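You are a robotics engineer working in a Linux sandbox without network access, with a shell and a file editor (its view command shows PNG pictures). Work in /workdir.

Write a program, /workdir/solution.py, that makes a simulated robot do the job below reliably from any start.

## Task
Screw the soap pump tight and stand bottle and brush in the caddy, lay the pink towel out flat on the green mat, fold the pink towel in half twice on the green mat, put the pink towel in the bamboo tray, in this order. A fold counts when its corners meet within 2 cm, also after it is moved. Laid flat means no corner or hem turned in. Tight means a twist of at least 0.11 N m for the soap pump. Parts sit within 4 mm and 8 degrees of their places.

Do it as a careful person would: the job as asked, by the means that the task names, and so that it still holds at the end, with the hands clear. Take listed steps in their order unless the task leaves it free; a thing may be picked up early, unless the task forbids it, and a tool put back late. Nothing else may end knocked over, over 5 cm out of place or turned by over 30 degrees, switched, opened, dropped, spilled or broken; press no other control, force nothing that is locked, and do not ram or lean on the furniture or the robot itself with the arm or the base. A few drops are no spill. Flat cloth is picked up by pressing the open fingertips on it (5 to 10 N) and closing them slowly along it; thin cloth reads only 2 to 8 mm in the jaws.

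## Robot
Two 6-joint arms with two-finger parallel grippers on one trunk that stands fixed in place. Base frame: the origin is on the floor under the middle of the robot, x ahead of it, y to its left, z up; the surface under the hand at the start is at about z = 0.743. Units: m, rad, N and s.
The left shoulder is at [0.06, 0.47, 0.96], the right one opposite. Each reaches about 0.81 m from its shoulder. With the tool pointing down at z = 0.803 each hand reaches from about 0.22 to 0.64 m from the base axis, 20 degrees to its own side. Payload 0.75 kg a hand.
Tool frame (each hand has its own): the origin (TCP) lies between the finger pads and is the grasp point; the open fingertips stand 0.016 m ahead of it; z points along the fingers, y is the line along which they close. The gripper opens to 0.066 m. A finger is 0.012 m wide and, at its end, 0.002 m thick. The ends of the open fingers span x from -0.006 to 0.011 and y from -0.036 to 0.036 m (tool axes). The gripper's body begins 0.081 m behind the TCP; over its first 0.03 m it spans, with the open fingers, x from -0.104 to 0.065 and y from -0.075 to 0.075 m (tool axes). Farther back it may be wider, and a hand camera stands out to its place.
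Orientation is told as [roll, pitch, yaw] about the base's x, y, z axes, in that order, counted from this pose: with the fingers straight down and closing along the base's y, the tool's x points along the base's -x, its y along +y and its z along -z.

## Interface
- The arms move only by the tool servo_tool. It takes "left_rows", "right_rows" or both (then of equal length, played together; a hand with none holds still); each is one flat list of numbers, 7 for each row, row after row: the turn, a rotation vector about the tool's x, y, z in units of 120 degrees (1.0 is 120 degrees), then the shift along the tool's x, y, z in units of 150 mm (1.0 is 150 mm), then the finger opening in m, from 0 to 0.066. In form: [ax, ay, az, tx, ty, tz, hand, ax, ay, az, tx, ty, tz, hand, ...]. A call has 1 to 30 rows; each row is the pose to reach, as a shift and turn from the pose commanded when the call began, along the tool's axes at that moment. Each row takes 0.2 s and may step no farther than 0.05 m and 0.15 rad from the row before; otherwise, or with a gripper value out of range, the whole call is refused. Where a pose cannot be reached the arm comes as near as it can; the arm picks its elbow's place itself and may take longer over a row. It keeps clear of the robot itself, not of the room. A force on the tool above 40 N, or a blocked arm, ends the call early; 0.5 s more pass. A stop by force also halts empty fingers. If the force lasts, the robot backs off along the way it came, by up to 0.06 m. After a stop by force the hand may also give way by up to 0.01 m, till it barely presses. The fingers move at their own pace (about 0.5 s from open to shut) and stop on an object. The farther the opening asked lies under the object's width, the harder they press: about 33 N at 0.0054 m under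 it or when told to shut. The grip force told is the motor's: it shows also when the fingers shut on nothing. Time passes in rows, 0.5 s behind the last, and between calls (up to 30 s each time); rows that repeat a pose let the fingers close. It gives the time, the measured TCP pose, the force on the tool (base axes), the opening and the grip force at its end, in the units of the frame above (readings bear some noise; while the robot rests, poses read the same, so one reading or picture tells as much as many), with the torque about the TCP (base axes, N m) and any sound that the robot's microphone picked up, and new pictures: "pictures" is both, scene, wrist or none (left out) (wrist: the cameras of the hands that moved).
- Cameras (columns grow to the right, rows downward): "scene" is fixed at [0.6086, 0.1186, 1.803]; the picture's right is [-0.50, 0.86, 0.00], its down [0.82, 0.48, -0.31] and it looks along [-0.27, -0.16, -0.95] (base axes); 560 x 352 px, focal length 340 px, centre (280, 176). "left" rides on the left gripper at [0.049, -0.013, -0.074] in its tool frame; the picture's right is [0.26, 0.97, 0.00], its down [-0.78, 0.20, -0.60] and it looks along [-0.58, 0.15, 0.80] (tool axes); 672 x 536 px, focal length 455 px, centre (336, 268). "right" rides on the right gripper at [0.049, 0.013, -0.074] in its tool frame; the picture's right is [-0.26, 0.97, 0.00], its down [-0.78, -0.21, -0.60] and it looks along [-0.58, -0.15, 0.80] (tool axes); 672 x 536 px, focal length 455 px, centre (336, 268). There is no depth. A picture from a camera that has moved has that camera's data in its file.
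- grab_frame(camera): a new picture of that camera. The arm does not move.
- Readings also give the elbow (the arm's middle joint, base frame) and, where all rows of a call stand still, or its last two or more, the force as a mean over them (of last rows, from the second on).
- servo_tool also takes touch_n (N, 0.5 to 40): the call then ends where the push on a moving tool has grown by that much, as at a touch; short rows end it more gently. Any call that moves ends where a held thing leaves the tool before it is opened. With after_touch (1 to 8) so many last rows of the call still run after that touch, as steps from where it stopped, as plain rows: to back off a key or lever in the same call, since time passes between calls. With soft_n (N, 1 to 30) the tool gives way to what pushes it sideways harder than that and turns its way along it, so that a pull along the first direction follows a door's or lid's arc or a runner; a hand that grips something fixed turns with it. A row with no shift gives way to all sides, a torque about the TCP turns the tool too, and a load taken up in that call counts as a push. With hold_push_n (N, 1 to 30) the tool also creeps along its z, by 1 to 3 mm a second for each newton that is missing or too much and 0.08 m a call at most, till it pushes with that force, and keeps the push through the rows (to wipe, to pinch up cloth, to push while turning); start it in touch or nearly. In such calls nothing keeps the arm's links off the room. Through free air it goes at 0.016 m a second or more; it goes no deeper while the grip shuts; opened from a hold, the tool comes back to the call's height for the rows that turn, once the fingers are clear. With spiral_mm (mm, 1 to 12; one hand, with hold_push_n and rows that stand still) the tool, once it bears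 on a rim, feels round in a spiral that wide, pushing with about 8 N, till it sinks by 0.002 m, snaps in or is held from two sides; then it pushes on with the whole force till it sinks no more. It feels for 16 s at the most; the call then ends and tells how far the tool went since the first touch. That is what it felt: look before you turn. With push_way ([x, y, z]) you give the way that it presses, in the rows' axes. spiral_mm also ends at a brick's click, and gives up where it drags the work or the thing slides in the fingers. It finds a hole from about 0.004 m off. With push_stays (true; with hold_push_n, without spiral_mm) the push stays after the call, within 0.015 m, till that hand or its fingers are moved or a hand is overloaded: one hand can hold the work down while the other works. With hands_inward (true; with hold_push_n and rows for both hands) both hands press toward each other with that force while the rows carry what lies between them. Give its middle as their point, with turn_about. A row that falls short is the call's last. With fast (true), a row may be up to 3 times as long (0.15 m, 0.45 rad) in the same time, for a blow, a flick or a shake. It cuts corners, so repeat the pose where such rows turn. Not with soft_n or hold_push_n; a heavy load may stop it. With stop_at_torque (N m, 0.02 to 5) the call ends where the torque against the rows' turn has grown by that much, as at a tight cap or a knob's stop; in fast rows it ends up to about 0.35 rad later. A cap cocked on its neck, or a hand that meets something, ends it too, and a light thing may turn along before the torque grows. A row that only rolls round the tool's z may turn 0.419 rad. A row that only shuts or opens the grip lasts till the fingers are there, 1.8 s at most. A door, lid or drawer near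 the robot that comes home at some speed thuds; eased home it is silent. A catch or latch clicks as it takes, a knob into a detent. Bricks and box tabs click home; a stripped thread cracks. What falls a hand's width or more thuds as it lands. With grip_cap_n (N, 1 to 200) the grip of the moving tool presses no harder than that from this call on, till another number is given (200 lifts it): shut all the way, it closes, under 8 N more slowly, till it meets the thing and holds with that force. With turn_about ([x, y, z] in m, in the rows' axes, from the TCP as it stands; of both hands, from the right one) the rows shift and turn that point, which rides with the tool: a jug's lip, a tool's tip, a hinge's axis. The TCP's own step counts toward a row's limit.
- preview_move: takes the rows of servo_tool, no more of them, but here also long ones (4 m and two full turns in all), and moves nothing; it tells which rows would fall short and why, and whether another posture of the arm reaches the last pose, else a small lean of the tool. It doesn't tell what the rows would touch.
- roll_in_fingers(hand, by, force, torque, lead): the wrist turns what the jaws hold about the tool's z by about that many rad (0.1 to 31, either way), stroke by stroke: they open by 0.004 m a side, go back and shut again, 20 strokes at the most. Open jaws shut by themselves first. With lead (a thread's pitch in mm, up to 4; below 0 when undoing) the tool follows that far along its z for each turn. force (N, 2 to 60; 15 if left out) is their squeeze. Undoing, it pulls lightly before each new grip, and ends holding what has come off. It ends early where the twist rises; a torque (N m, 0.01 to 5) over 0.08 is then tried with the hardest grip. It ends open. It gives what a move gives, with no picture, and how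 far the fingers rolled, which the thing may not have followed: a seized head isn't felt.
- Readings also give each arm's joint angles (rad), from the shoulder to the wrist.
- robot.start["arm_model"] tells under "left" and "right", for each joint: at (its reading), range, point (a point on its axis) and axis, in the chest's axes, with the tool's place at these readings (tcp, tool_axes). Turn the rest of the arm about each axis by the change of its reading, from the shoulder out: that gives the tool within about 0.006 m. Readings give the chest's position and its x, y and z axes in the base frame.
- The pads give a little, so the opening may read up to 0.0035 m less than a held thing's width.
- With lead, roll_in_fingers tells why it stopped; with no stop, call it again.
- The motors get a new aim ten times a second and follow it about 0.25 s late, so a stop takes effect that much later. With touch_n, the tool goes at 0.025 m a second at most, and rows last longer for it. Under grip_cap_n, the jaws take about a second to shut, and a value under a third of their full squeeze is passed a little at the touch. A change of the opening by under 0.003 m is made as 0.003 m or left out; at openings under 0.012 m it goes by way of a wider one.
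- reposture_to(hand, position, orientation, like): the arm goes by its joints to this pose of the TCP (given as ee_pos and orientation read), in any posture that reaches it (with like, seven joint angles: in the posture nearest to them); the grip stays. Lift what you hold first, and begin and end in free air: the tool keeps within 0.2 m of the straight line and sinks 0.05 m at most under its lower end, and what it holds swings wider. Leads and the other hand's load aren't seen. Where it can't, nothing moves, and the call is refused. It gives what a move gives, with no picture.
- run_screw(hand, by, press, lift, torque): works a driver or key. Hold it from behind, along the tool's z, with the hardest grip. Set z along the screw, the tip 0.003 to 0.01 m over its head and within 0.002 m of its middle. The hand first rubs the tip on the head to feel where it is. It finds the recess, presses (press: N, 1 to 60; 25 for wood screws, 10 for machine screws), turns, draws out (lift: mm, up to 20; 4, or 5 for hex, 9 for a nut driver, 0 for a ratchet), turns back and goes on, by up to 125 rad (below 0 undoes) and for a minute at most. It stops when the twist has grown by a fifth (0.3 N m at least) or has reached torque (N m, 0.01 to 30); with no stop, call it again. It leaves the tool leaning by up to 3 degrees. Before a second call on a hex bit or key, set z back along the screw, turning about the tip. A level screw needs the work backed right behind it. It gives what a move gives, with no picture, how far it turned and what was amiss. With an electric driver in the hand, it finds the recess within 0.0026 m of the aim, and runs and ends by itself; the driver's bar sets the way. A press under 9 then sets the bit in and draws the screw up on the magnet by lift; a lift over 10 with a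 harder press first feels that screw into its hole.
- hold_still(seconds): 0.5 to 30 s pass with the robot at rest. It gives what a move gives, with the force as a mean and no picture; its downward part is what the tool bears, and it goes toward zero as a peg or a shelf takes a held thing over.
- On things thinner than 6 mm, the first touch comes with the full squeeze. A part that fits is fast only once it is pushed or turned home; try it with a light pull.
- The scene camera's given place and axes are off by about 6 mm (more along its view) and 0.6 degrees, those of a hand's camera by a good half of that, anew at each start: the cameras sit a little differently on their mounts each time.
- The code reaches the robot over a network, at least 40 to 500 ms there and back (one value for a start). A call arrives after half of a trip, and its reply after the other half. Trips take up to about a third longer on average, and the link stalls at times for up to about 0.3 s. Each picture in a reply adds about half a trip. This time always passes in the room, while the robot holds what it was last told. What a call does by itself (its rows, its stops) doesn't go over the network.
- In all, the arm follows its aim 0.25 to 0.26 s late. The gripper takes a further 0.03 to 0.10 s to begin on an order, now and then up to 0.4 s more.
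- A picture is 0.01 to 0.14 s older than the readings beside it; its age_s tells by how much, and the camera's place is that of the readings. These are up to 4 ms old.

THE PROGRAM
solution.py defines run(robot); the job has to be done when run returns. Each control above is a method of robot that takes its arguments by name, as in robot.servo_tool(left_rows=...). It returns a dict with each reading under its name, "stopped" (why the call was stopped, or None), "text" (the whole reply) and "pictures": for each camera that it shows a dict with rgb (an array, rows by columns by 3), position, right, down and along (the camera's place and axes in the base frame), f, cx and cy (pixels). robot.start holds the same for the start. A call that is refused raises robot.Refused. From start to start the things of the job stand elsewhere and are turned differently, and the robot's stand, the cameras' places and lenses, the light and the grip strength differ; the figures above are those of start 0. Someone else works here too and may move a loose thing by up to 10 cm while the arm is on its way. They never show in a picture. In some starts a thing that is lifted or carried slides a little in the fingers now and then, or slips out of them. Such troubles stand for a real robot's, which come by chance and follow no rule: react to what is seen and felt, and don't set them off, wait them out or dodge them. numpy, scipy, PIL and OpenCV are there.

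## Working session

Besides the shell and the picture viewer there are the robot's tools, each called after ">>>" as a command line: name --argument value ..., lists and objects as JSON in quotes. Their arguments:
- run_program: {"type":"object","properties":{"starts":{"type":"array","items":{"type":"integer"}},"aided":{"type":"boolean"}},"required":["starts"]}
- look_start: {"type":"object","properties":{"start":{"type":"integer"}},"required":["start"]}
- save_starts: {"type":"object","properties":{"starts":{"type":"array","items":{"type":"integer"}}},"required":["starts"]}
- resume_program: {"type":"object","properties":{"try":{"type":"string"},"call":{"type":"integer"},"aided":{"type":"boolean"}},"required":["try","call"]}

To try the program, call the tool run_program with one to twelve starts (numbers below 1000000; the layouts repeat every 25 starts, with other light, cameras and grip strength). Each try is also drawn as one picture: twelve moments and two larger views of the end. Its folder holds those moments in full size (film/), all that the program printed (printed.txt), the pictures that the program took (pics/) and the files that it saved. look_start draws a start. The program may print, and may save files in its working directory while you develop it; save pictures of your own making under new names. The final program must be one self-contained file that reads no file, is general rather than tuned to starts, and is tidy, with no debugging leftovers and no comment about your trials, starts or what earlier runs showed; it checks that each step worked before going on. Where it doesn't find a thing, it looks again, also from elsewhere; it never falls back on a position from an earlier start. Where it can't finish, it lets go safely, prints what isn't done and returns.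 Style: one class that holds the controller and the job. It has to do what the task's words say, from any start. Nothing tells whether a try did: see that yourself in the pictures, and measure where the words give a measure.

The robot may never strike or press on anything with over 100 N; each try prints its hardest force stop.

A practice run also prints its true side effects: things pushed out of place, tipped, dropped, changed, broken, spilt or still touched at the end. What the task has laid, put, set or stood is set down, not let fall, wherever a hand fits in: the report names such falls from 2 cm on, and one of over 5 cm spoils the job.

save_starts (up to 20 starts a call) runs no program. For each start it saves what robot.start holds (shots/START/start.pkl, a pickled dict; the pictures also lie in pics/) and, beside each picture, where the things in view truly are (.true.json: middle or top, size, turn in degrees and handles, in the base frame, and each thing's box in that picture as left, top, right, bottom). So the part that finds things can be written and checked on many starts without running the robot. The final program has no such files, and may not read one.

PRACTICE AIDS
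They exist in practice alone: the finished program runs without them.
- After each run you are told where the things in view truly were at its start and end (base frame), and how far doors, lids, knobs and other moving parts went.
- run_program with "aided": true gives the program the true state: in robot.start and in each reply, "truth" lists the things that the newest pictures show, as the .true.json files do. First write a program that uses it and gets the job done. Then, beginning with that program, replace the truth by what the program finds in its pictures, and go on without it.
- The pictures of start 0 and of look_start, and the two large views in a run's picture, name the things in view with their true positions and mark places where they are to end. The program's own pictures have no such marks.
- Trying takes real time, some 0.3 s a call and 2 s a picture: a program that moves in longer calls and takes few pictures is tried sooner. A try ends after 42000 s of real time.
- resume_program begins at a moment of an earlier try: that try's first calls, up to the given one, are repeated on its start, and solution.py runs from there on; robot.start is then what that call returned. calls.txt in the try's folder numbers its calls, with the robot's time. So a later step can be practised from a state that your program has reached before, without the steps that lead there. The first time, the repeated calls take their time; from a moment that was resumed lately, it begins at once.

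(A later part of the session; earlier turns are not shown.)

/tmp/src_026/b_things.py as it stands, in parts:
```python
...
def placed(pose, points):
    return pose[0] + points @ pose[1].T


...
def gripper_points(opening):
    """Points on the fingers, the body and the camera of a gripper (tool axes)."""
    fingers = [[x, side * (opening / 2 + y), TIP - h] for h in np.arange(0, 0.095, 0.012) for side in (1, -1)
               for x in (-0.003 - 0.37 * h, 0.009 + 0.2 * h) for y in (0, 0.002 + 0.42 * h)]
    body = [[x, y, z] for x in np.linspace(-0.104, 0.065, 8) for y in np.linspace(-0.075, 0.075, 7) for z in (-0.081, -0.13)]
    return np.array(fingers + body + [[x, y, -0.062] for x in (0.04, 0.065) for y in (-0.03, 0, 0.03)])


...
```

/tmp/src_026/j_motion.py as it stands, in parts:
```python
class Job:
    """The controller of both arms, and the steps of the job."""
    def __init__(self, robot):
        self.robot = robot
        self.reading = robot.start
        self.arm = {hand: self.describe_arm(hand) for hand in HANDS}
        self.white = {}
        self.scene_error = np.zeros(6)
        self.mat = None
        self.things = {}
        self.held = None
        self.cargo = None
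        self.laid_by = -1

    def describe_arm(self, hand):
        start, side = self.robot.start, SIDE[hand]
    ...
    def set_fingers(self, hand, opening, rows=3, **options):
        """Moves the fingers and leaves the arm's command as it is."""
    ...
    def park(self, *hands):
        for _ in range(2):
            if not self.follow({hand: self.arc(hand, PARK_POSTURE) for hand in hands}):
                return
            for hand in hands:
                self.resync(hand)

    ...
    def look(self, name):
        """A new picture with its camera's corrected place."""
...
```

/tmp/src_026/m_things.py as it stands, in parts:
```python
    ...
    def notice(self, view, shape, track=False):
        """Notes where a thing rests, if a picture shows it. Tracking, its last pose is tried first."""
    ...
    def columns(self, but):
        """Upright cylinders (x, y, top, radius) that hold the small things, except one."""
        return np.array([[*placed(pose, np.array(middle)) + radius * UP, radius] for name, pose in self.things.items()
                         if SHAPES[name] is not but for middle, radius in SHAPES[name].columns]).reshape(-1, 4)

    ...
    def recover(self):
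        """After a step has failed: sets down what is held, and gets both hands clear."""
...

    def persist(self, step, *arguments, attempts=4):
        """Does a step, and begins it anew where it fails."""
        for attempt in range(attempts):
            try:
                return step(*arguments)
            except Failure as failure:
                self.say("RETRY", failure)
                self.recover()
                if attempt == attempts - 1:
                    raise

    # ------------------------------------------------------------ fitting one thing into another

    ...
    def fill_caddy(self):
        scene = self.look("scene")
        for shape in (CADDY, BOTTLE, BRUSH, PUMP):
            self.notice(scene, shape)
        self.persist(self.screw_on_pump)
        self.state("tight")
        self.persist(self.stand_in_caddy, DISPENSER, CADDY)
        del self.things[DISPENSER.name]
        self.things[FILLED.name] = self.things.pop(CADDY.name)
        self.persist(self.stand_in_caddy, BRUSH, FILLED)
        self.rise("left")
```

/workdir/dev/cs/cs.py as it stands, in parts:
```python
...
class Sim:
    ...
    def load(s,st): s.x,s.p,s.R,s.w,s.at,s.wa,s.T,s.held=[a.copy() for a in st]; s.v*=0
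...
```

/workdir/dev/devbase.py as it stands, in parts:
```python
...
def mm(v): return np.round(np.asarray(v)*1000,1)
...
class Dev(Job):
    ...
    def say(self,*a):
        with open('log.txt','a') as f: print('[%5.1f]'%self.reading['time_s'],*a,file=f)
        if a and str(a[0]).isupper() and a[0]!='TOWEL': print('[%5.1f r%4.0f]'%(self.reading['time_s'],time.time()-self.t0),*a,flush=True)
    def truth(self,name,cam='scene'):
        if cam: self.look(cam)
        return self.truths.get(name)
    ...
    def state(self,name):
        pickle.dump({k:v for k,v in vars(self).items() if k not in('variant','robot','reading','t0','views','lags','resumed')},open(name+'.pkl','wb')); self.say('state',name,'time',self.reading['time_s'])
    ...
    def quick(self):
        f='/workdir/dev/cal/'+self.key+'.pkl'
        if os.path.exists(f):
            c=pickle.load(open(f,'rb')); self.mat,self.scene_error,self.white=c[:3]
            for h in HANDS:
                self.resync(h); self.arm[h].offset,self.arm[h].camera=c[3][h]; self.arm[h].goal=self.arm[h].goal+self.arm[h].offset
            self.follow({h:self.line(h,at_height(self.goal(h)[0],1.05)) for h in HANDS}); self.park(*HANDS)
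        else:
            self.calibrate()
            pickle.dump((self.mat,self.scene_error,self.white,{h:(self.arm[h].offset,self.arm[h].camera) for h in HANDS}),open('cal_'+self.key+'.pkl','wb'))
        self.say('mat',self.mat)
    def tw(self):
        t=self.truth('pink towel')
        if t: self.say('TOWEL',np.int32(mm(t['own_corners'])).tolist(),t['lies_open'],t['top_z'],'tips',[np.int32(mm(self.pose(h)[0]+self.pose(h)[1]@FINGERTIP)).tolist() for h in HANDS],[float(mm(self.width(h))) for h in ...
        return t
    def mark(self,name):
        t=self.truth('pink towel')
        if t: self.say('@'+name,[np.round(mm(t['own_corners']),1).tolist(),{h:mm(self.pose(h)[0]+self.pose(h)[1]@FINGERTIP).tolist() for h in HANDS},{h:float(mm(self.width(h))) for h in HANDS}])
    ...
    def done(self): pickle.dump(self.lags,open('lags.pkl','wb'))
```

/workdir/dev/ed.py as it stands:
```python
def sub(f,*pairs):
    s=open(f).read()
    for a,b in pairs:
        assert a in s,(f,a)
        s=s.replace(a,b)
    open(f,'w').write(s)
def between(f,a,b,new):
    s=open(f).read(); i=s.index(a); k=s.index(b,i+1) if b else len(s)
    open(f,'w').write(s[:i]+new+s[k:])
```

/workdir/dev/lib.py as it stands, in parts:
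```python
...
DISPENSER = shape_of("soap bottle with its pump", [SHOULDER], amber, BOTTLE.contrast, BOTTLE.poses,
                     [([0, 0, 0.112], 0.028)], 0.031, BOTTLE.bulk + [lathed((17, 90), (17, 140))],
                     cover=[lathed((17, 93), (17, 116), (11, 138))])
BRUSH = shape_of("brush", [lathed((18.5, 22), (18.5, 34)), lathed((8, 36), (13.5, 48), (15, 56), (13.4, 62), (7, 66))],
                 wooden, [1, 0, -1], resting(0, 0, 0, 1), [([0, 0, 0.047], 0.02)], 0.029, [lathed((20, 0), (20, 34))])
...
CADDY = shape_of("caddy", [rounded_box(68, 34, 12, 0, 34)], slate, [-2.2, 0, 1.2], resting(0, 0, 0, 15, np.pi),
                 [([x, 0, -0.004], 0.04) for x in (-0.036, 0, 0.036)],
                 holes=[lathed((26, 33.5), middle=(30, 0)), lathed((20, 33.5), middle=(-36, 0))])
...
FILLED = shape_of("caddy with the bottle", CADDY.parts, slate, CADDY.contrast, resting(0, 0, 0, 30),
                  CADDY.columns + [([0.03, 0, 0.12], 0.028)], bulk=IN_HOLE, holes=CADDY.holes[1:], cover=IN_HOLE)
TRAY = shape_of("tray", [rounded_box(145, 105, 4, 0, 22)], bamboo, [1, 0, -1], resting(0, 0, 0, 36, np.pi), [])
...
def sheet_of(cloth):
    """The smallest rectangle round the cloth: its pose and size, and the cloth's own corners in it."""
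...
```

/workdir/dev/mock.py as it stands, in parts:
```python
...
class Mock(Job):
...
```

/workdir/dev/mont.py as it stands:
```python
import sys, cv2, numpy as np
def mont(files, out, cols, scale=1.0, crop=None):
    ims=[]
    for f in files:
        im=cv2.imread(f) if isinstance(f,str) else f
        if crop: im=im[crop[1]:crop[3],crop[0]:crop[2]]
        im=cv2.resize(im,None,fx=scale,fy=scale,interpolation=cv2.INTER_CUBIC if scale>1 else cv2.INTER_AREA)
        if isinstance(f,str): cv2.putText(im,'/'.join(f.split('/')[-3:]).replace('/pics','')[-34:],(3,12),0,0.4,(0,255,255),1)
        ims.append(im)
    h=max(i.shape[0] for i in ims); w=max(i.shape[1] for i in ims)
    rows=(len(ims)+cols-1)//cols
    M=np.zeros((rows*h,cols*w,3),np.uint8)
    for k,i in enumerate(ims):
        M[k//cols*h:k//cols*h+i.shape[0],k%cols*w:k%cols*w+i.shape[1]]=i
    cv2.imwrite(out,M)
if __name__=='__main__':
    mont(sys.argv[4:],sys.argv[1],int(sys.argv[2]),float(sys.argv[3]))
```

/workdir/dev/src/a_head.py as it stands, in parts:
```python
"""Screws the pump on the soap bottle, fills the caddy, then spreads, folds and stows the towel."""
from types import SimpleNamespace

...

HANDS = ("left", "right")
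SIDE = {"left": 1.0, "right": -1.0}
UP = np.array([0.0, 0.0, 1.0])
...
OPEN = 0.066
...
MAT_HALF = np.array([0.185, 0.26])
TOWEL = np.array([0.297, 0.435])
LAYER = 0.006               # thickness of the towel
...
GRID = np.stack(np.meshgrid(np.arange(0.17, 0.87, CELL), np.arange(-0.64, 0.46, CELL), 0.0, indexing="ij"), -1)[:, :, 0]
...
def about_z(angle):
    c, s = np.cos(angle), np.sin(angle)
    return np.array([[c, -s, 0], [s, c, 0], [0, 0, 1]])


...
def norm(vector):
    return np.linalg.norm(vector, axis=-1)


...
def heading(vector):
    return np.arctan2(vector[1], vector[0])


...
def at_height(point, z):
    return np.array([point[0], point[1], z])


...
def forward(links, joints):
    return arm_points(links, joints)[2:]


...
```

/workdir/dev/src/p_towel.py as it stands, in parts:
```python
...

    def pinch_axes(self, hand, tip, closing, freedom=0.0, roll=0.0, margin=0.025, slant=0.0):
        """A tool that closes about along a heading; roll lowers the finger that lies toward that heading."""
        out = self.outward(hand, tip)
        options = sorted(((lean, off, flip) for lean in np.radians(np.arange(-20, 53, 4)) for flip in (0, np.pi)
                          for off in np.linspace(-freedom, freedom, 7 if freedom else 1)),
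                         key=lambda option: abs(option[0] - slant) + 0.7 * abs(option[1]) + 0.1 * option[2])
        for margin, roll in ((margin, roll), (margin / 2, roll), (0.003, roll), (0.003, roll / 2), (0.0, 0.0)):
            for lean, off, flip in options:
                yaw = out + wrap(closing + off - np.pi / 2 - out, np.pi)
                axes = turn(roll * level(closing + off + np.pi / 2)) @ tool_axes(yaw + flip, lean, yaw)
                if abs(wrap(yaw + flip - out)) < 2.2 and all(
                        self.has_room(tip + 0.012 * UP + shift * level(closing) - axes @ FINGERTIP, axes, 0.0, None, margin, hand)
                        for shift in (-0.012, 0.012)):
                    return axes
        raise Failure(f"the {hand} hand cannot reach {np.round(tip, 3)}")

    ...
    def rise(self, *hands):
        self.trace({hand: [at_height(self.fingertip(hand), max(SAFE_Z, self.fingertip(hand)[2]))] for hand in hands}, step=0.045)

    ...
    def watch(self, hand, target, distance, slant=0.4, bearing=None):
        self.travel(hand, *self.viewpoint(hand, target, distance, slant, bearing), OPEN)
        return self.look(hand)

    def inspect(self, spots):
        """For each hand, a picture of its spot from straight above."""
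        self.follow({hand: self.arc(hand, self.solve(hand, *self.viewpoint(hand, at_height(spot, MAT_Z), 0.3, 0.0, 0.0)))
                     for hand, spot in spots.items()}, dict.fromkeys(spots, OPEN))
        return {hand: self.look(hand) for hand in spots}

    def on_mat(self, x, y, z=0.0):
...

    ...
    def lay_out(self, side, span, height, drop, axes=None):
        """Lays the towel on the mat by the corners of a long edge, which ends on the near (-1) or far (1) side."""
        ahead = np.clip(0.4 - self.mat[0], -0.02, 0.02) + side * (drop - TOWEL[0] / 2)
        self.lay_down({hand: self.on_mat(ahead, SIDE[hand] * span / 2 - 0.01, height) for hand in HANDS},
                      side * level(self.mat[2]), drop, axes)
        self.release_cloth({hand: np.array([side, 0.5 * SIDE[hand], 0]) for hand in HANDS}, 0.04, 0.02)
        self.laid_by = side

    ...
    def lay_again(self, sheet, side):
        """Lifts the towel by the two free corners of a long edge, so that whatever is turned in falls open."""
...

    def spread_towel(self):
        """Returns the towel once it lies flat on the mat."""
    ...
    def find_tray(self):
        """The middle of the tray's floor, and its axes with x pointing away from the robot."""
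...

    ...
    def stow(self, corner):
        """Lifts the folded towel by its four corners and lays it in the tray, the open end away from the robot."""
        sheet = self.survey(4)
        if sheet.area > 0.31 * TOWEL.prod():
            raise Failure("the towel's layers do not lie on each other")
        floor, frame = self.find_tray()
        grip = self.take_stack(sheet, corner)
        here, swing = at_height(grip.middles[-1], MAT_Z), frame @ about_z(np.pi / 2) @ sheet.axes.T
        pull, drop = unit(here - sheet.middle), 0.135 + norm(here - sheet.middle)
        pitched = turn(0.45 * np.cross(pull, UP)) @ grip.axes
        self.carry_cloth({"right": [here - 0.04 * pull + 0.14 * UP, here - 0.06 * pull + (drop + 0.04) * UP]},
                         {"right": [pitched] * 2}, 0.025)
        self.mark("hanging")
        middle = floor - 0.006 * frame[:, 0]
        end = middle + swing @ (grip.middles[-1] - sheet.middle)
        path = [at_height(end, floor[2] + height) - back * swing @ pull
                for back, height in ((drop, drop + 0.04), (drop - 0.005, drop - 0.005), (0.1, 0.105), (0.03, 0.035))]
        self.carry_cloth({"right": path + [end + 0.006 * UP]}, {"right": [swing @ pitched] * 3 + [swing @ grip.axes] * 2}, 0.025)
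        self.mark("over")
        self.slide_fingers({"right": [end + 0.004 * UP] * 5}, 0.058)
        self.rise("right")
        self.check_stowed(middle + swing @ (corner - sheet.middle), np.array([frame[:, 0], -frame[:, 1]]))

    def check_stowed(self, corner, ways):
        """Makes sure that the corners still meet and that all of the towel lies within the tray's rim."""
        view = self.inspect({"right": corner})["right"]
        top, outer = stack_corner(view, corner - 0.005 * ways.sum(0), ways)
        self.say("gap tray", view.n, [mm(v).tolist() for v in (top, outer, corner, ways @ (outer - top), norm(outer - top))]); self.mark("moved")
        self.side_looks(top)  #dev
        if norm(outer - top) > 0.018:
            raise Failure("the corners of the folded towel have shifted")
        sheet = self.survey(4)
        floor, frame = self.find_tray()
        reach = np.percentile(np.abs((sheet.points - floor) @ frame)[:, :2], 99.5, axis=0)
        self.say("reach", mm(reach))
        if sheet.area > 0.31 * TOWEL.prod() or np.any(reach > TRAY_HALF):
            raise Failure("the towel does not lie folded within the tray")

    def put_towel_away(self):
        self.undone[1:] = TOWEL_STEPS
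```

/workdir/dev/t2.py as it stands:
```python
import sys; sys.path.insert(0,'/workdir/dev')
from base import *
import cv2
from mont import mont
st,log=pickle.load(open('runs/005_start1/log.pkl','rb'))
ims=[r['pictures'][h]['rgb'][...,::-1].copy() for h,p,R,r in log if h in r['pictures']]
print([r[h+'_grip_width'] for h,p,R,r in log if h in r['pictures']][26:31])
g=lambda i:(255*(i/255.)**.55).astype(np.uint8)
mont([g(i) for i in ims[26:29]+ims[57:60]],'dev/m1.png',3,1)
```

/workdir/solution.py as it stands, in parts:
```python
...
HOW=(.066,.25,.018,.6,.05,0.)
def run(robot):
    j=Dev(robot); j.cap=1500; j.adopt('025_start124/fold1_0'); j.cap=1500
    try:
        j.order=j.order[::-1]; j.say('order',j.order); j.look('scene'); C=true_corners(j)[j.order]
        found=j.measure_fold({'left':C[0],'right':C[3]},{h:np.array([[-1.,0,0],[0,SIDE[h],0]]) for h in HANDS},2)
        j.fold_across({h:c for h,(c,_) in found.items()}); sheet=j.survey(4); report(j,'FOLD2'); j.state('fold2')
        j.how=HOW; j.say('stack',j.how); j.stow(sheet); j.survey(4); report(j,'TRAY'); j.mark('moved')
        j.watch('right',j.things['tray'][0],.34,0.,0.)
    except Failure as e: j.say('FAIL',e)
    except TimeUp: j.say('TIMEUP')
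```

```bash
cd /workdir/dev; cat > /tmp/e2.py <<'EOF'
import sys,re; sys.path.insert(0,'/workdir/dev')
from ed import *
P='/workdir/dev/src/p_towel.py'; M='/workdir/dev/src/m_things.py'
sub(P,('middle = floor - 0.006 * frame[:, 0]','middle = floor + frame @ [-0.01, 0.003, 0]'),
('self.check_stowed(middle + swing @ (corner - sheet.middle), np.array([frame[:, 0], -frame[:, 1]]))','self.check_stowed(middle + swing @ (corner - sheet.middle), floor, frame)'),
('''    def check_stowed(self, corner, ways):
        """Makes sure that the corners still meet and that all of the towel lies within the tray's rim."""
        view = self.inspect({"right": corner})["right"]
''','''    def check_stowed(self, corner, floor, frame):
        """Makes sure that the corners still meet and that all of the towel lies within the tray's rim."""
        view, ways = self.inspect({"right": corner})["right"], np.array([frame[:, 0], -frame[:, 1]])
'''),
('''        floor, frame = self.find_tray()
        reach =''','''        if self.notice(self.look("scene"), TRAY, track=True):
            floor, frame = self.things[TRAY.name]
        reach ='''),
('np.any(reach > TRAY_HALF)','np.any(reach > TRAY_HALF + 0.008)'))
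between(P,'    def put_towel_away',None,'''    def put_towel_away(self):
        self.steps_done = 3
        sheet = self.spread_towel()
        self.steps_done = 4
        self.note_flat()  #dev
        corners = self.fold_long(sheet)
        corner = self.fold_across(corners)
        self.steps_done = 5
        self.stow(corner)
        self.steps_done = 6

    # ------------------------------------------------------------ the whole job

    def persist(self, recover, step, *arguments, attempts=4):
        """Does a step. Where it fails, gets the hands free and begins the step anew."""
        for attempt in range(1, attempts + 1):
            try:
                return step(*arguments)
            except Exception as failure:
                self.trouble(failure)  #dev
                print(f"Attempt {attempt} to {STEPS[self.steps_done]} failed: {failure}.")
                try:
                    recover()
                except Exception:
                    self.stand_down()
        raise Failure(f"{attempts} attempts have failed")

    def stand_down(self):
        """Opens both hands, and takes them up and out of the way."""
        self.cargo = None
        for hand in HANDS:
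            with suppress(Exception):
                self.set_fingers(hand, OPEN)
                self.rise(hand)
                self.park(hand)

    def work(self):
        try:
            self.persist(self.stand_down, self.calibrate, attempts=2)
            self.fill_caddy()
            self.persist(self.drop_towel, self.put_towel_away, attempts=6)
            print("The job is done.")
        except Exception as failure:
            self.stand_down()
            print(f"Stopped: {failure}. Not done: {'; '.join(STEPS[self.steps_done:])}.")
''')
between(M,'    def persist','    # ------------------------------------------------------------ fitting','')
sub(M,('''        self.persist(self.screw_on_pump)
        self.state("tight")
        self.persist(self.stand_in_caddy, DISPENSER, CADDY)
''','''        self.persist(self.recover, self.screw_on_pump)
        self.steps_done = 1
        self.state("tight")
        self.persist(self.recover, self.stand_in_caddy, DISPENSER, CADDY)
        self.steps_done = 2
'''),('self.persist(self.stand_in_caddy, BRUSH, FILLED)','self.persist(self.recover, self.stand_in_caddy, BRUSH, FILLED)'))
sub('/workdir/dev/src/j_motion.py',('        self.laid_by = -1\n','        self.laid_by = -1\n        self.steps_done = 0\n'))
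sub('/workdir/dev/src/a_head.py',('from types import','from contextlib import suppress\nfrom types import'),
('HANDS = ("left", "right")\n','''STEPS = ("screw the soap pump tight", "stand the bottle in the caddy", "stand the brush in the caddy",
         "lay the towel out flat", "fold the towel twice", "put the towel in the tray")
HANDS = ("left", "right")
'''),('TOWEL = np','TRAY_HALF = np.array([0.145, 0.105])\nTOWEL = np'))
import glob
for f in glob.glob('/workdir/dev/src/*.py'):
    s=open(f).read().replace('Failure','RuntimeError'); open(f,'w').write(s)
open('/workdir/dev/src/z_run.py','w').write('\n\ndef run(robot):\n    Job(robot).work()\n')
EOF
python3 /tmp/e2.py
cat > strip.py <<'EOF'
import re,sys
out=[]
for l in sys.stdin:
    if l.rstrip().endswith('#dev') or re.match(r'\s*self\.(say|seen|truth_line|state|tw|mark)\(',l): continue
    out.append(l)
sys.stdout.write(''.join(out))
EOF
cat > build.sh <<'EOF'
#!/bin/bash
# build.sh [experiment]  -> solution.py
cd /workdir/dev
for f in /workdir/runs/*/cal_*.pkl; do [ -f "$f" ] && cp -n "$f" cal/$(basename $f | sed 's/^cal_//'); done
cat src/[a-y]_*.py > lib.py
cat lib.py src/z_run.py | python3 strip.py > final.py
if [ -n "$1" ]; then cat lib.py devbase.py exp/$1.py > ../solution.py; else cp final.py ../solution.py; fi
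python3 -m py_compile final.py ../solution.py && echo built $1 $(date)
EOF
cat >> devbase.py <<'EOF'
    order=None
    def note_flat(self):
        t=self.truth('pink towel')
        if t:
            C=np.array(t['own_corners']); self.order=[int(np.argmax(C[:,:2]@w)) for w in ([-1,-1],[1,-1],[1,1],[-1,1])]
            self.say('FLAT',t['lies_open'],self.laid_by); self.say('order',self.order); self.mark('flat')
        self.state('flat%d'%self.cycle)
    def report(self,name):
        t=self.truth('pink towel')
        if not t or not self.order: return
        C=np.array(t['own_corners'])[self.order]; D=norm(C[:,None,:2]-C[:,:2])
        if name=='FOLD1': self.say(name,np.int32(mm([C[2]-C[3],C[1]-C[0]])).tolist())
        else: self.say(name,mm(D.max()),np.int32(mm(C-C[0])).tolist())
    def fold_long(self,*a):
        try: return super().fold_long(*a)
        finally: self.report('FOLD1'); self.state('fold1_%d'%self.cycle)
    def fold_across(self,*a):
        try: self.corner=super().fold_across(*a); return self.corner
        finally: self.report('FOLD2'); self.state('fold2_%d'%self.cycle)
    def stow(self,*a):
        try: return super().stow(*a)
        finally: self.report('TRAY')
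    def trouble(self,e):
        import traceback
        self.say('RETRY',repr(e),[f.name for f in traceback.extract_tb(e.__traceback__)][1:]); self.tw()
        if self.steps_done>=3: self.cycle+=1
    def side_looks(self,top):
        try: self.say('side'); self.watch('right',top,.22,.95,1.5)
        except RuntimeError: pass
Failure=RuntimeError
EOF
cat > exp/all1.py <<'EOF'
def run(robot):
    j=Dev(robot); j.cap=7000
    j.how=[(0.,200),(-.28,200),(0.,10),(-.28,10)][j.variant%4]; j.say('STACK',j.how)
    try: j.work()
    except TimeUp: j.say('TIMEUP')
EOF
./build.sh all1; grep -n "self\.\(say\|seen\|truth\|state\|tw\|mark\|how\|option\)\|mm(" final.py
cat > /tmp/t3.py <<'EOF'
import sys; sys.path.insert(0,'/workdir/dev')
from mock import *
Mock.resync=lambda s,h:None
Mock.side_looks=lambda s,top:s.watch('right',top,.22,.95,1.5)
def mask(x,y,sx,sy,yaw=0):
    L=(GRID-[x,y,0])@about_z(yaw); return (abs(L[...,0])<sx/2)&(abs(L[...,1])<sy/2)
for k,mat in enumerate([(.38,-.005,0),(.43,.045,0),(.43,-.005,0),(.38,.045,0)]*3):
    j=Mock(mat); j.loud=k==int(sys.argv[1]); j.scene=None
    j.things={FILLED.name:(j.on_mat(-.08,.315,0.0),about_z(k))}
    j.notice=lambda *a,**k:True; j.things['tray']=(j.on_mat(-.01,-.39,-.003),np.eye(3))
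    xc=mat[0]+np.clip(.4-mat[0],-.022,.022); yc=mat[1]-.01; yaw=[0,.1,-.1][k//4]
    lib.stack_corner=lambda v,g,w:(g-.004*w[0]-.002*w[1],g+.005*w[0])
    try:
        corners=j.fold_long(sheet_of(mask(xc,yc,.297,.435,yaw))); j.say('--- fold2')
        heap=mask(xc-.08,.045,.155,.22,yaw); base=mask(xc-.08,.045,.155,.22,yaw); lib.cloth_map=lambda v,z:(heap,~heap)
        c=j.fold_across(corners); j.say('--- stow')
        j.how=(-.28,10); chk=j.check_stowed
        def check(c,fl,fr):
            heap[:]=mask(*fl[:2],.22,.16); chk(c,fl,fr)
        j.check_stowed=check; j.stow(c)
        print(k,round(j.t),'maxstep',[round(np.abs(np.diff(j.trail[h],axis=0)).max(),2) for h in HANDS])
    except RuntimeError as e:
        import traceback; print(k,e,[f.name for f in traceback.extract_tb(e.__traceback__)])
EOF
python3 /tmp/t3.py 0 | sed -n '/--- stow/,$p' | cut -c1-170
```

```text
built all1 Fri Jan 1 02:41:18 UTC 2027
1889:        slant, force = self.how
[57.8] --- stow
[62.1] left 1 tip [ 269.6  584.4 1061.5] lean 5 q [-0.5  -0.45  1.95  0.    1.55  0.  ] maxstep 0.00
[62.1] right 18 tip [ 269.5 -584.4 1061.5] lean 5 q [-0.5  -0.45  1.95  0.    1.55  0.  ] maxstep 0.08
[62.5] sheet [320.  45. 743.] [155.5 222.2] area 0.262 [1.63 1.63 1.63 1.63] [np.False_, np.False_] False
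[62.9] corner [246.7 -66.3 761. ] [267.2 -45.8 744.4] [-0.195 -0.195 -0.961]
[67.6] right 20 tip [260.8 -52.2 940. ] lean 16 q [1.083 0.626 1.015 0.083 1.767 0.303] maxstep 0.08
[69.5] right 6 tip [260.8 -52.2 759.4] lean 16 q [1.083 0.84  1.252 0.084 1.318 0.266] maxstep 0.09
[70.6] right 2 tip [260.8 -52.2 742.8] lean 16 q [1.083 0.872 1.251 0.084 1.286 0.263] maxstep 0.02
[70.6] press [3.4] rise [-1.6] [[0.0, 0.0, 5.0]]
[71.9] right 3 tip [267.2 -45.8 746.2] lean 16 q [1.078 0.894 1.194 0.082 1.323 0.262] maxstep 0.06
[75.0] drift [[0.0, 0.0, 6.8]]
[76.1] right 2 tip [272.5 -40.5 771.2] lean 16 q [1.074 0.874 1.141 0.08  1.396 0.264] maxstep 0.04
[76.1] width [3.0]
[79.0] right 11 tip [ 297.3    6.  1023.1] lean 8 q [1.06  0.66  0.65  0.118 1.766 0.272] maxstep 0.11
[87.1] right 37 tip [ 450.8 -444.8  753.4] lean 16 q [ 0.199  0.439  2.093 -0.495  0.504 -1.735] maxstep 0.23
[89.2] right 7 tip [ 450.8 -444.8  751.4] lean 16 q [ 0.199  0.444  2.093 -0.5    0.5   -1.729] maxstep 0.01
[90.7] right 4 tip [ 450.8 -444.8  940. ] lean 0 q [ 0.071  0.149  1.731 -0.     1.261 -2.285] maxstep 0.25
[95.0] right 18 tip [ 455.  -463.   942.4] lean 37 q [-0.037  0.648  1.089  0.115  2.035 -0.068] maxstep 0.12
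[95.4] gap tray 0 [[462.3, -458.3, 764.0], [471.3, -460.3, 764.0], [471.3, -465.3, 764.0], [9.0, 2.0], 9.2]
[98.9] right 14 tip [ 452.4 -564.5  923.3] lean 20 q [-0.37   0.351  1.535  0.267  1.479 -2.034] maxstep 0.14
[100.2] right 3 tip [ 452.4 -564.5  820.2] lean 20 q [-0.37   0.502  1.668  0.285  1.205 -2.114] maxstep 0.10
[104.7] left 1 tip [ 269.6  584.4 1061.5] lean 5 q [-0.5  -0.45  1.95  0.    1.55  0.  ] maxstep 0.00
[104.7] right 17 tip [ 269.5 -584.4 1061.5] lean 5 q [-0.5  -0.45  1.95  0.    1.55  0.  ] maxstep 0.12
[105.1] sheet [ 369. -395.  743.] [222.2 161.6] area 0.272 [1.63 1.63 1.63 1.63] [np.False_, np.False_] False
[105.5] reach [110.  79.]
0 105 maxstep [np.float64(0.23), np.float64(0.25)]
1 104 maxstep [np.float64(0.15), np.float64(0.2)]
2 104 maxstep [np.float64(0.14), np.float64(0.22)]
3 105 maxstep [np.float64(0.15), np.float64(0.23)]
4 104 maxstep [np.float64(0.14), np.float64(0.25)]
5 106 maxstep [np.float64(0.27), np.float64(0.2)]
6 105 maxstep [np.float64(0.22), np.float64(0.22)]
7 105 maxstep [np.float64(0.15), np.float64(0.23)]
8 106 maxstep [np.float64(0.14), np.float64(0.25)]
9 105 maxstep [np.float64(0.15), np.float64(0.2)]
10 106 maxstep [np.float64(0.14), np.float64(0.22)]
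11 the left hand cannot reach [0.33  0.219 0.743] ['<module>', 'fold_across', 'edge_grip', 'pinch_axes']/workdir/dev/mock.py:26: RuntimeWarning: invalid value encountered in arccos
  P,R=s.goal(h); s.say(h,len(p)-1,'tip',mm(P+R@FINGERTIP),'lean %.0f'%np.degrees(np.arccos(-R[2,2])),'q',p[-1],'maxstep %.2f'%np.abs(np.diff(p,axis=0)).max())
```

```bash
cd /workdir/dev; cat /tmp/t2.py | head -30; ls ../shots | tr '\n' ' '; python3 - <<'EOF'
import json,glob
for s in range(25):
    f=glob.glob('/workdir/shots/%d/pics/*scene.true.json'%s)
    if not f: continue
    T=json.load(open(f[0])); T=T if isinstance(T,list) else T.get('things',T)
    d={t['name']:t for t in T}
    c=d.get('stone caddy'); m=d.get('green mat')
    if s==0: print(c,m)
    if c: print(s,c['centre'][:2],c['yaw'],m and (m.get('centre') or m.get('top')))
EOF
```

```text
import sys,json,glob,time,traceback; sys.path.insert(0,'/workdir/dev')
from mock import *
lib.fit_outline=lambda v,s,p,*a,**k:(p,1)
class M2(Mock):
    def notice(s,v,sh,track=0):
        if sh is PUMP and s.things[PUMP.name][1][2,2]>.9: s.things[PUMP.name]=(at_height(s.things[PUMP.name][0],MAT_Z),about_z(heading(s.things[PUMP.name][1][:,0])))
        return True
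    def seen(s,*a): pass
    def truth_line(s,*a): pass
    def pose(s,h): return s.goal(h)
    def width(s,h): return (.049 if h=='right' else s.w) if s.arm[h].opening==0 else s.arm[h].opening
    def close_on(s,sh,*a): s.w=sh.width; s.o.append('%s %d/%d'%(sh.name[-4:],np.degrees(np.arccos(-a[1][2,2])),np.degrees(s.spin('left')))); return super().close_on(sh,*a)
    def drawn(s,*a): return False
    def resync(s,h): pass
    def recover(s): raise
    def roll(s,h,a,*p,**o):
        s.arm[h].command=s.arm[h].goal.copy(); s.n+=1
        if s.n>3: return .1,'tight'
        s.arm[h].goal=s.arm[h].goal+np.r_[np.zeros(5),a*s.arm[h].links.sense[5]]; return a,None
    def roll_room(s,h): s.arm[h].command=s.arm[h].goal.copy(); return super().roll_room(h)
for st in range(25):
    T={t['name']:t for t in json.load(open(glob.glob(f'/workdir/shots/{st}/pics/*scene*.true.json')[0]))['things']}
    if any(n not in T for n in('soap pump','soap bottle','nail brush','stone caddy')): continue
    j=M2((*T['green mat']['top'][:2],0)); j.loud=st==int(sys.argv[1]); t0=time.time(); j.reading={'right_contact_force':0}; j.o=[]; j.n=0
    P=lambda n:at_height(T[n]['centre'],.74)
    R=about_z(np.radians(T['soap pump']['yaw']-49))@about_y(1.79)@about_z(1.32)
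    j.things={'caddy':(P('stone caddy'),about_z(np.radians(T['stone caddy']['yaw']+90))),'soap bottle':(P('soap bottle'),np.eye(3)),'brush':(P('nail brush'),np.eye(3)),'soap pump':(at_height(np.array(T['soap pump']['centre'])-R@[.0055,0,.0215],.7595),R)}
    try:
        j.fill_caddy()
        print(st,'ok t=%.0f cpu %.1f'%(j.t,time.time()-t0),j.o,'maxstep %.2f'%np.abs(np.diff(j.trail['left'],axis=0)).max())
0 1 10 11 12 13 14 15 16 17 18 19 2 20 21 22 23 24 3 4 5 6 7 8 9 {'name': 'stone caddy', 'centre': [0.323, 0.336, 0.757], 'size': [0.068, 0.136, 0.034], 'yaw': -95.0, 'tilt': 0, 'foot_top_z': [0.74, 0.774], 'box': [366, 217, 407, 266]} {'name': 'green mat', 'top': [0.38, -0.005, 0.743], 'size': [0.52, 0.37], 'yaw': -90.0}
0 [0.323, 0.336] -95.0 [0.38, -0.005, 0.743]
1 [0.296, 0.326] -91.0 [0.38, -0.005, 0.743]
2 [0.318, 0.327] -92.0 [0.38, -0.005, 0.743]
3 [0.351, 0.332] -110.0 [0.43, -0.005, 0.743]
4 [0.452, 0.424] -177.0 [0.43, -0.005, 0.743]
5 [0.284, 0.33] -97.0 [0.38, -0.005, 0.743]
6 [0.283, 0.34] -65.0 [0.38, -0.005, 0.743]
7 [0.318, 0.373] -94.0 [0.38, 0.045, 0.743]
8 [0.291, 0.32] -91.0 [0.38, -0.005, 0.743]
9 [0.294, 0.362] -110.0 [0.38, -0.005, 0.743]
10 [0.296, 0.337] -92.0 [0.38, -0.005, 0.743]
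11 [0.281, 0.33] -104.0 [0.38, -0.005, 0.743]
12 [0.285, 0.321] -86.0 [0.38, -0.005, 0.743]
13 [0.299, 0.344] -98.0 [0.38, -0.005, 0.743]
14 [0.34, 0.373] -91.0 [0.43, 0.045, 0.743]
15 [0.314, 0.31] -91.0 [0.38, -0.005, 0.743]
16 [0.307, 0.307] 81.0 [0.38, -0.005, 0.743]
17 [0.285, 0.326] -92.0 [0.38, -0.005, 0.743]
18 [0.345, 0.356] -90.0 [0.43, 0.045, 0.743]
19 [0.343, 0.373] -104.0 [0.43, 0.045, 0.743]
20 [0.278, 0.308] -91.0 [0.38, -0.005, 0.743]
21 [0.3, 0.315] -90.0 [0.38, -0.005, 0.743]
22 [0.329, 0.428] -113.0 [0.38, 0.045, 0.743]
23 [0.286, 0.34] -96.0 [0.38, -0.005, 0.743]
24 [0.308, 0.333] -87.0 [0.38, -0.005, 0.743]
```

```bash
cd /workdir/dev; grep -n "def gripper_points" -A12 src/b_things.py; cat > /tmp/t4.py <<'EOF'
import sys,json,glob; sys.path.insert(0,'/workdir/dev')
from mock import *
Mock.resync=lambda s,h:None
def mask(x,y,sx,sy,yaw=0):
    L=(GRID-[x,y,0])@about_z(yaw); return (abs(L[...,0])<sx/2)&(abs(L[...,1])<sy/2)
def clear(j):
    cols=j.columns(None); best=9
    for q in j.trail['left']:
        P=placed(forward(j.arm['left'].links,q),gripper_points(.04))
        b=norm(P[:,None,:2]-cols[:,:2])-cols[:,3]; best=min(best,np.maximum(b,P[:,2:]-cols[:,2]).min())
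    j.trail['left']=[]; return int(best*1000)
for st in range(25):
    T={t['name']:t for t in json.load(open(glob.glob(f'/workdir/shots/{st}/pics/*scene*.true.json')[0]))['things']}
    mat=(*T['green mat']['top'][:2],0); j=Mock(mat); j.loud=st==int(sys.argv[1]); o=[]
    j.things={FILLED.name:(at_height(np.array(T['stone caddy']['centre']),.74),about_z(np.radians(T['stone caddy']['yaw']+90)))}
    xc=mat[0]+np.clip(.4-mat[0],-.022,.022); yc=mat[1]-.01+float(sys.argv[2]); yaw=0
    lib.stack_corner=lambda v,g,w:(g-.004*w[0]-.002*w[1],g+.005*w[0])
    eg=j.edge_grip
    def edge(h,*a,**k):
        g=eg(h,*a,**k)
        if h=='left': o.append('(roll %.2f lean %.2f spin %.1f)'%(abs(g.axes[2,1]),abs(g.axes[2,0]),heading(-g.axes[:,0])))
        return g
    j.edge_grip=edge
    try:
        sh=sheet_of(mask(xc,yc,.297,.435,yaw))
        for side in (-1,1): j.lay_again(sh,side); o.append('lay%d %d'%(side,clear(j))); j.park(*HANDS); clear(j)
        corners=j.fold_long(sh); o.append('f1 %d'%clear(j))
        heap=mask(xc-.08,.045,.155,.22,yaw); lib.cloth_map=lambda v,z:(heap,~heap)
        c=j.fold_across(corners); o.append('f2 %d'%clear(j))
        print(st,mm(j.columns(None)[-1,:2]-[0,mat[1]]),*o)
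    except RuntimeError as e:
        import traceback; print(st,*o,e,[f.name for f in traceback.extract_tb(e.__traceback__)])
EOF
python3 /tmp/t4.py 99 0 2>&1 | grep -v Warn
```

```text
96:def gripper_points(opening):
97-    """Points on the fingers, the body and the camera of a gripper (tool axes)."""
98-    fingers = [[x, side * (opening / 2 + y), TIP - h] for h in np.arange(0, 0.095, 0.012) for side in (1, -1)
99-               for x in (-0.003 - 0.37 * h, 0.009 + 0.2 * h) for y in (0, 0.002 + 0.42 * h)]
100-    body = [[x, y, z] for x in np.linspace(-0.104, 0.065, 8) for y in np.linspace(-0.075, 0.075, 7) for z in (-0.081, -0.13)]
101-    return np.array(fingers + body + [[x, y, -0.062] for x in (0.04, 0.065) for y in (-0.03, 0, 0.03)])
102-
103-
104-def hulls(view, parts):
105-    """For each convex part, the points that make its outline in a picture, and their pixels."""
106-    for part in parts:
107-        pixels = project(view, part).astype(np.float32)
108-        order = cv2.convexHull(pixels, returnPoints=False)[:, 0]
  P,R=s.goal(h); s.say(h,len(p)-1,'tip',mm(P+R@FINGERTIP),'lean %.0f'%np.degrees(np.arccos(-R[2,2])),'q',p[-1],'maxstep %.2f'%np.abs(np.diff(p,axis=0)).max())
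0 [352.9 338.4] (roll 0.06 lean 0.00 spin -1.6) lay-1 51 (roll 0.06 lean 0.00 spin -1.6) lay1 55 (roll 0.06 lean 0.00 spin -1.6) f1 59 (roll 0.17 lean 0.00 spin -0.0) f2 30
1 [326.  330.5] (roll 0.06 lean 0.00 spin -1.6) lay-1 44 (roll 0.06 lean 0.00 spin -1.6) lay1 50 (roll 0.06 lean 0.00 spin -1.6) f1 54 (roll 0.17 lean 0.00 spin -0.0) f2 22
2 [348. 331.] (roll 0.06 lean 0.00 spin -1.6) lay-1 45 (roll 0.06 lean 0.00 spin -1.6) lay1 47 (roll 0.06 lean 0.00 spin -1.6) f1 54 (roll 0.17 lean 0.00 spin -0.0) f2 23
3 [379.2 326.7] (roll 0.06 lean 0.00 spin -1.6) lay-1 42 (roll 0.06 lean 0.00 spin -1.6) lay1 43 (roll 0.06 lean 0.00 spin -1.6) f1 49 (roll 0.17 lean 0.20 spin 0.0) f2 17
4 [453.6 399. ] (roll 0.06 lean 0.00 spin -1.6) lay-1 97 (roll 0.06 lean 0.00 spin -1.6) lay1 98 (roll 0.06 lean 0.00 spin -1.6) f1 98 (roll 0.17 lean 0.00 spin -0.0) f2 84
5 [313.8 331.3] (roll 0.06 lean 0.00 spin -1.6) lay-1 46 (roll 0.06 lean 0.00 spin -1.6) lay1 52 (roll 0.06 lean 0.00 spin -1.6) f1 56 (roll 0.17 lean 0.00 spin -0.0) f2 24
6 [310.2 357.7] (roll 0.06 lean 0.00 spin -1.6) lay-1 44 (roll 0.06 lean 0.00 spin -1.6) lay1 74 (roll 0.06 lean 0.00 spin -1.6) f1 63 (roll 0.17 lean 0.00 spin -0.0) f2 47
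7 [347.9 325.9] (roll 0.06 lean 0.00 spin -1.6) lay-1 42 (roll 0.06 lean 0.00 spin -1.6) lay1 42 (roll 0.06 lean 0.00 spin -1.6) f1 49 (roll 0.17 lean 0.34 spin 0.1) f2 15
8 [321.  324.5] (roll 0.06 lean 0.00 spin -1.6) lay-1 40 (roll 0.06 lean 0.00 spin -1.6) lay1 46 (roll 0.06 lean 0.00 spin -1.6) f1 48 (roll 0.17 lean 0.00 spin -0.0) f2 16
9 [322.2 356.7] (roll 0.06 lean 0.00 spin -1.6) lay-1 59 (roll 0.06 lean 0.00 spin -1.6) lay1 74 (roll 0.06 lean 0.00 spin -1.6) f1 69 (roll 0.17 lean 0.00 spin -0.0) f2 49
10 [326. 341.] (roll 0.06 lean 0.00 spin -1.6) lay-1 51 (roll 0.06 lean 0.00 spin -1.6) lay1 58 (roll 0.06 lean 0.00 spin -1.6) f1 59 (roll 0.17 lean 0.00 spin -0.0) f2 33
11 [310.1 327.7] (roll 0.06 lean 0.00 spin -1.6) lay-1 44 (roll 0.06 lean 0.00 spin -1.6) lay1 52 (roll 0.06 lean 0.00 spin -1.6) f1 52 (roll 0.17 lean 0.00 spin -0.0) f2 21
12 [314.9 328.1] (roll 0.06 lean 0.00 spin -1.6) lay-1 44 (roll 0.06 lean 0.00 spin -1.6) lay1 52 (roll 0.06 lean 0.00 spin -1.6) f1 52 (roll 0.17 lean 0.00 spin -0.0) f2 21
13 [328.7 344.8] (roll 0.06 lean 0.00 spin -1.6) lay-1 54 (roll 0.06 lean 0.00 spin -1.6) lay1 61 (roll 0.06 lean 0.00 spin -1.6) f1 59 (roll 0.17 lean 0.00 spin -0.0) f2 37
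14 [370.  327.5] (roll 0.06 lean 0.00 spin -1.6) lay-1 44 (roll 0.06 lean 0.00 spin -1.6) lay1 44 (roll 0.06 lean 0.00 spin -1.6) f1 50 (roll 0.17 lean 0.20 spin 0.0) f2 17
15 [344.  314.5] (roll 0.06 lean 0.00 spin -1.6) lay-1 30 (roll 0.06 lean 0.00 spin -1.6) lay1 35 (roll 0.06 lean 0.00 spin -1.6) f1 37 (roll 0.17 lean 0.20 spin 0.0) f2 5
16 [277.4 316.7] (roll 0.06 lean 0.00 spin -1.6) lay-1 33 (roll 0.06 lean 0.00 spin -1.6) lay1 54 (roll 0.06 lean 0.00 spin -1.6) f1 41 (roll 0.17 lean 0.00 spin -0.0) f2 9
17 [315. 330.] (roll 0.06 lean 0.00 spin -1.6) lay-1 44 (roll 0.06 lean 0.00 spin -1.6) lay1 52 (roll 0.06 lean 0.00 spin -1.6) f1 54 (roll 0.17 lean 0.00 spin -0.0) f2 23
18 [375. 311.] (roll 0.06 lean 0.00 spin -1.6) lay-1 28 (roll 0.06 lean 0.00 spin -1.6) lay1 28 (roll 0.06 lean 0.00 spin -1.6) f1 34 (roll 0.17 lean 0.20 spin 0.0) f2 4
19 [372.1 320.7] (roll 0.06 lean 0.00 spin -1.6) lay-1 37 (roll 0.06 lean 0.00 spin -1.6) lay1 37 (roll 0.06 lean 0.00 spin -1.6) f1 43 (roll 0.17 lean 0.00 spin -0.0) f2 13
20 [308.  312.5] (roll 0.06 lean 0.00 spin -1.6) lay-1 29 (roll 0.06 lean 0.00 spin -1.6) lay1 42 (roll 0.06 lean 0.00 spin -1.6) f1 37 (roll 0.17 lean 0.34 spin -0.1) f2 3
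21 [330. 320.] (roll 0.06 lean 0.00 spin -1.6) lay-1 36 (roll 0.06 lean 0.00 spin -1.6) lay1 39 (roll 0.06 lean 0.00 spin -1.6) f1 44 (roll 0.17 lean 0.00 spin -0.0) f2 12
22 [356.6 371.3] (roll 0.06 lean 0.00 spin -1.6) lay-1 76 (roll 0.06 lean 0.00 spin -1.6) lay1 86 (roll 0.06 lean 0.00 spin -1.6) f1 66 (roll 0.17 lean 0.00 spin 0.0) f2 58
23 [315.8 341.9] (roll 0.06 lean 0.00 spin -1.6) lay-1 51 (roll 0.06 lean 0.00 spin -1.6) lay1 60 (roll 0.06 lean 0.00 spin -1.6) f1 63 (roll 0.17 lean 0.00 spin -0.0) f2 34
24 [338.  339.6] (roll 0.06 lean 0.00 spin -1.6) lay-1 46 (roll 0.06 lean 0.00 spin -1.6) lay1 56 (roll 0.06 lean 0.00 spin -1.6) f1 59 (roll 0.17 lean 0.00 spin -0.0) f2 32
```

```bash
cd /workdir/dev; python3 - <<'EOF'
from ed import *
sub('src/p_towel.py',('SIDE[hand] * span / 2 - 0.01, height','SIDE[hand] * span / 2 - 0.019, height'),('roll=0.0, margin=0.025, slant','roll=0.0, margin=0.016, slant'))
EOF
./build.sh all1; python3 /tmp/t4.py 99 -.009 2>&1 | grep -v Warn | sed 's/.*f1/f1/' | tr '\n' ';'; sed -i 's/def recover(s): raise/def recover(s): pass\n    def trouble(s,e): raise e/' /tmp/t2.py; python3 /tmp/t2.py 99 2>&1 | cut -c1-100 | head -30
```

```text
built all1 Fri Jan 1 02:42:06 UTC 2027
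  P,R=s.goal(h); s.say(h,len(p)-1,'tip',mm(P+R@FINGERTIP),'lean %.0f'%np.degrees(np.arccos(-R[2,2])),'q',p[-1],'maxstep %.2f'%np.abs(np.diff(p,axis=0)).max());f1 59 (roll 0.17 lean 0.00 spin 0.0) f2 39;f1 59 (roll 0.17 lean 0.00 spin 0.0) f2 31;f1 59 (roll 0.17 lean 0.00 spin 0.0) f2 32;f1 59 (roll 0.17 lean 0.00 spin -0.0) f2 28;f1 98 (roll 0.17 lean 0.00 spin -0.0) f2 93;f1 63 (roll 0.17 lean 0.00 spin 0.0) f2 33;f1 63 (roll 0.17 lean 0.00 spin 0.0) f2 53;f1 59 (roll 0.17 lean 0.00 spin -0.0) f2 27;f1 58 (roll 0.17 lean 0.00 spin 0.0) f2 25;f1 73 (roll 0.17 lean 0.00 spin 0.0) f2 53;f1 62 (roll 0.17 lean 0.00 spin 0.0) f2 42;f1 61 (roll 0.17 lean 0.00 spin 0.0) f2 30;f1 61 (roll 0.17 lean 0.00 spin 0.0) f2 30;f1 63 (roll 0.17 lean 0.00 spin 0.0) f2 46;f1 59 (roll 0.17 lean 0.00 spin -0.0) f2 29;f1 47 (roll 0.17 lean 0.00 spin 0.0) f2 16;f1 51 (roll 0.17 lean 0.00 spin 0.0) f2 18;f1 62 (roll 0.17 lean 0.00 spin 0.0) f2 31;f1 43 (roll 0.17 lean 0.00 spin -0.0) f2 12;f1 53 (roll 0.17 lean 0.00 spin -0.0) f2 22;f1 47 (roll 0.17 lean 0.00 spin 0.0) f2 14;f1 53 (roll 0.17 lean 0.00 spin 0.0) f2 21;f1 73 (roll 0.17 lean 0.00 spin -0.0) f2 67;f1 64 (roll 0.17 lean 0.00 spin 0.0) f2 43;f1 59 (roll 0.17 lean 0.00 spin 0.0) f2 41;/workdir/dev/mock.py:26: RuntimeWarning: invalid value encountered in arccos
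  P,R=s.goal(h); s.say(h,len(p)-1,'tip',mm(P+R@FINGERTIP),'lean %.0f'%np.degrees(np.arccos(-R[2,2]))
0 ok t=230 cpu 0.4 ['ttle 0/0', 'pump 0/18', 'pump 38/0', 'pump 0/76', 'pump 0/10', 'rush 19/-131'] 
1 ok t=238 cpu 0.3 ['ttle 7/0', 'pump 0/165', 'pump 38/0', 'pump 0/76', 'pump 0/15', 'rush 7/-16'] m
2 ok t=228 cpu 0.3 ['ttle 0/0', 'pump 0/-71', 'pump 38/0', 'pump 0/76', 'pump 0/21', 'rush 11/-84'] 
3 ok t=238 cpu 0.4 ['ttle 4/0', 'pump 0/-126', 'pump 38/0', 'pump 0/76', 'pump 0/13', 'rush 15/-141'
4 ok t=228 cpu 0.3 ['ttle 0/0', 'pump 0/-77', 'pump 38/0', 'pump 0/76', 'pump 0/26', 'rush 11/0'] ma
5 ok t=226 cpu 0.3 ['ttle 0/0', 'pump 0/37', 'pump 38/0', 'pump 0/76', 'pump 0/14', 'rush 7/0'] maxs
6 ok t=241 cpu 0.4 ['ttle 0/0', 'pump 0/167', 'pump 38/0', 'pump 0/76', 'pump 0/16', 'rush 7/0'] max
7 ok t=231 cpu 0.3 ['ttle 0/0', 'pump 0/-108', 'pump 38/0', 'pump 0/76', 'pump 0/12', 'rush 7/0'] ma
8 ok t=231 cpu 0.8 ['ttle 0/0', 'pump 11/49', 'pump 38/0', 'pump 0/76', 'pump 0/15', 'rush 7/-100'] 
9 ok t=231 cpu 0.3 ['ttle 0/0', 'pump 0/93', 'pump 38/0', 'pump 0/76', 'pump 0/15', 'rush 7/0'] maxs
10 ok t=226 cpu 0.7 ['ttle 7/0', 'pump 0/-49', 'pump 38/0', 'pump 0/76', 'pump 0/18', 'rush 7/0'] ma
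11 ok t=229 cpu 0.3 ['ttle 0/0', 'pump 0/-105', 'pump 38/0', 'pump 0/76', 'pump 0/22', 'rush 7/0'] m
12 ok t=231 cpu 0.3 ['ttle 7/0', 'pump 0/47', 'pump 38/0', 'pump 0/76', 'pump 0/16', 'rush 7/0'] max
13 ok t=232 cpu 0.3 ['ttle 0/0', 'pump 0/-152', 'pump 38/0', 'pump 0/76', 'pump 0/17', 'rush 7/0'] m
14 ok t=230 cpu 0.3 ['ttle 27/0', 'pump 0/-93', 'pump 38/0', 'pump 0/76', 'pump 0/14', 'rush 7/-17']
15 ok t=229 cpu 0.3 ['ttle 0/0', 'pump 0/28', 'pump 38/0', 'pump 0/76', 'pump 0/16', 'rush 7/-124'] 
16 ok t=233 cpu 0.4 ['ttle 0/0', 'pump 0/-64', 'pump 38/0', 'pump 0/76', 'pump 0/21', 'rush 15/0'] m
17 ok t=224 cpu 0.3 ['ttle 0/0', 'pump 0/7', 'pump 38/0', 'pump 0/76', 'pump 0/9', 'rush 7/17'] maxs
18 ok t=229 cpu 0.4 ['ttle 24/0', 'pump 0/-91', 'pump 38/0', 'pump 0/76', 'pump 0/19', 'rush 11/-35'
19 ok t=235 cpu 0.4 ['ttle 0/0', 'pump 11/53', 'pump 38/0', 'pump 0/76', 'pump 0/12', 'rush 11/-126'
20 ok t=227 cpu 0.3 ['ttle 0/0', 'pump 0/-48', 'pump 38/0', 'pump 0/76', 'pump 0/13', 'rush 7/0'] ma
21 ok t=226 cpu 0.3 ['ttle 0/0', 'pump 0/-60', 'pump 38/0', 'pump 0/76', 'pump 0/11', 'rush 11/-53']
22 ok t=228 cpu 0.3 ['ttle 0/0', 'pump 0/9', 'pump 38/0', 'pump 0/76', 'pump 0/15', 'rush 7/0'] maxs
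23 ok t=240 cpu 0.8 ['ttle 0/0', 'pump 0/127', 'pump 38/0', 'pump 0/76', 'pump 0/16', 'rush 11/-126'
24 ok t=233 cpu 0.3 ['ttle 0/0', 'pump 0/-155', 'pump 38/0', 'pump 0/76', 'pump 0/20', 'rush 7/0'] m
```

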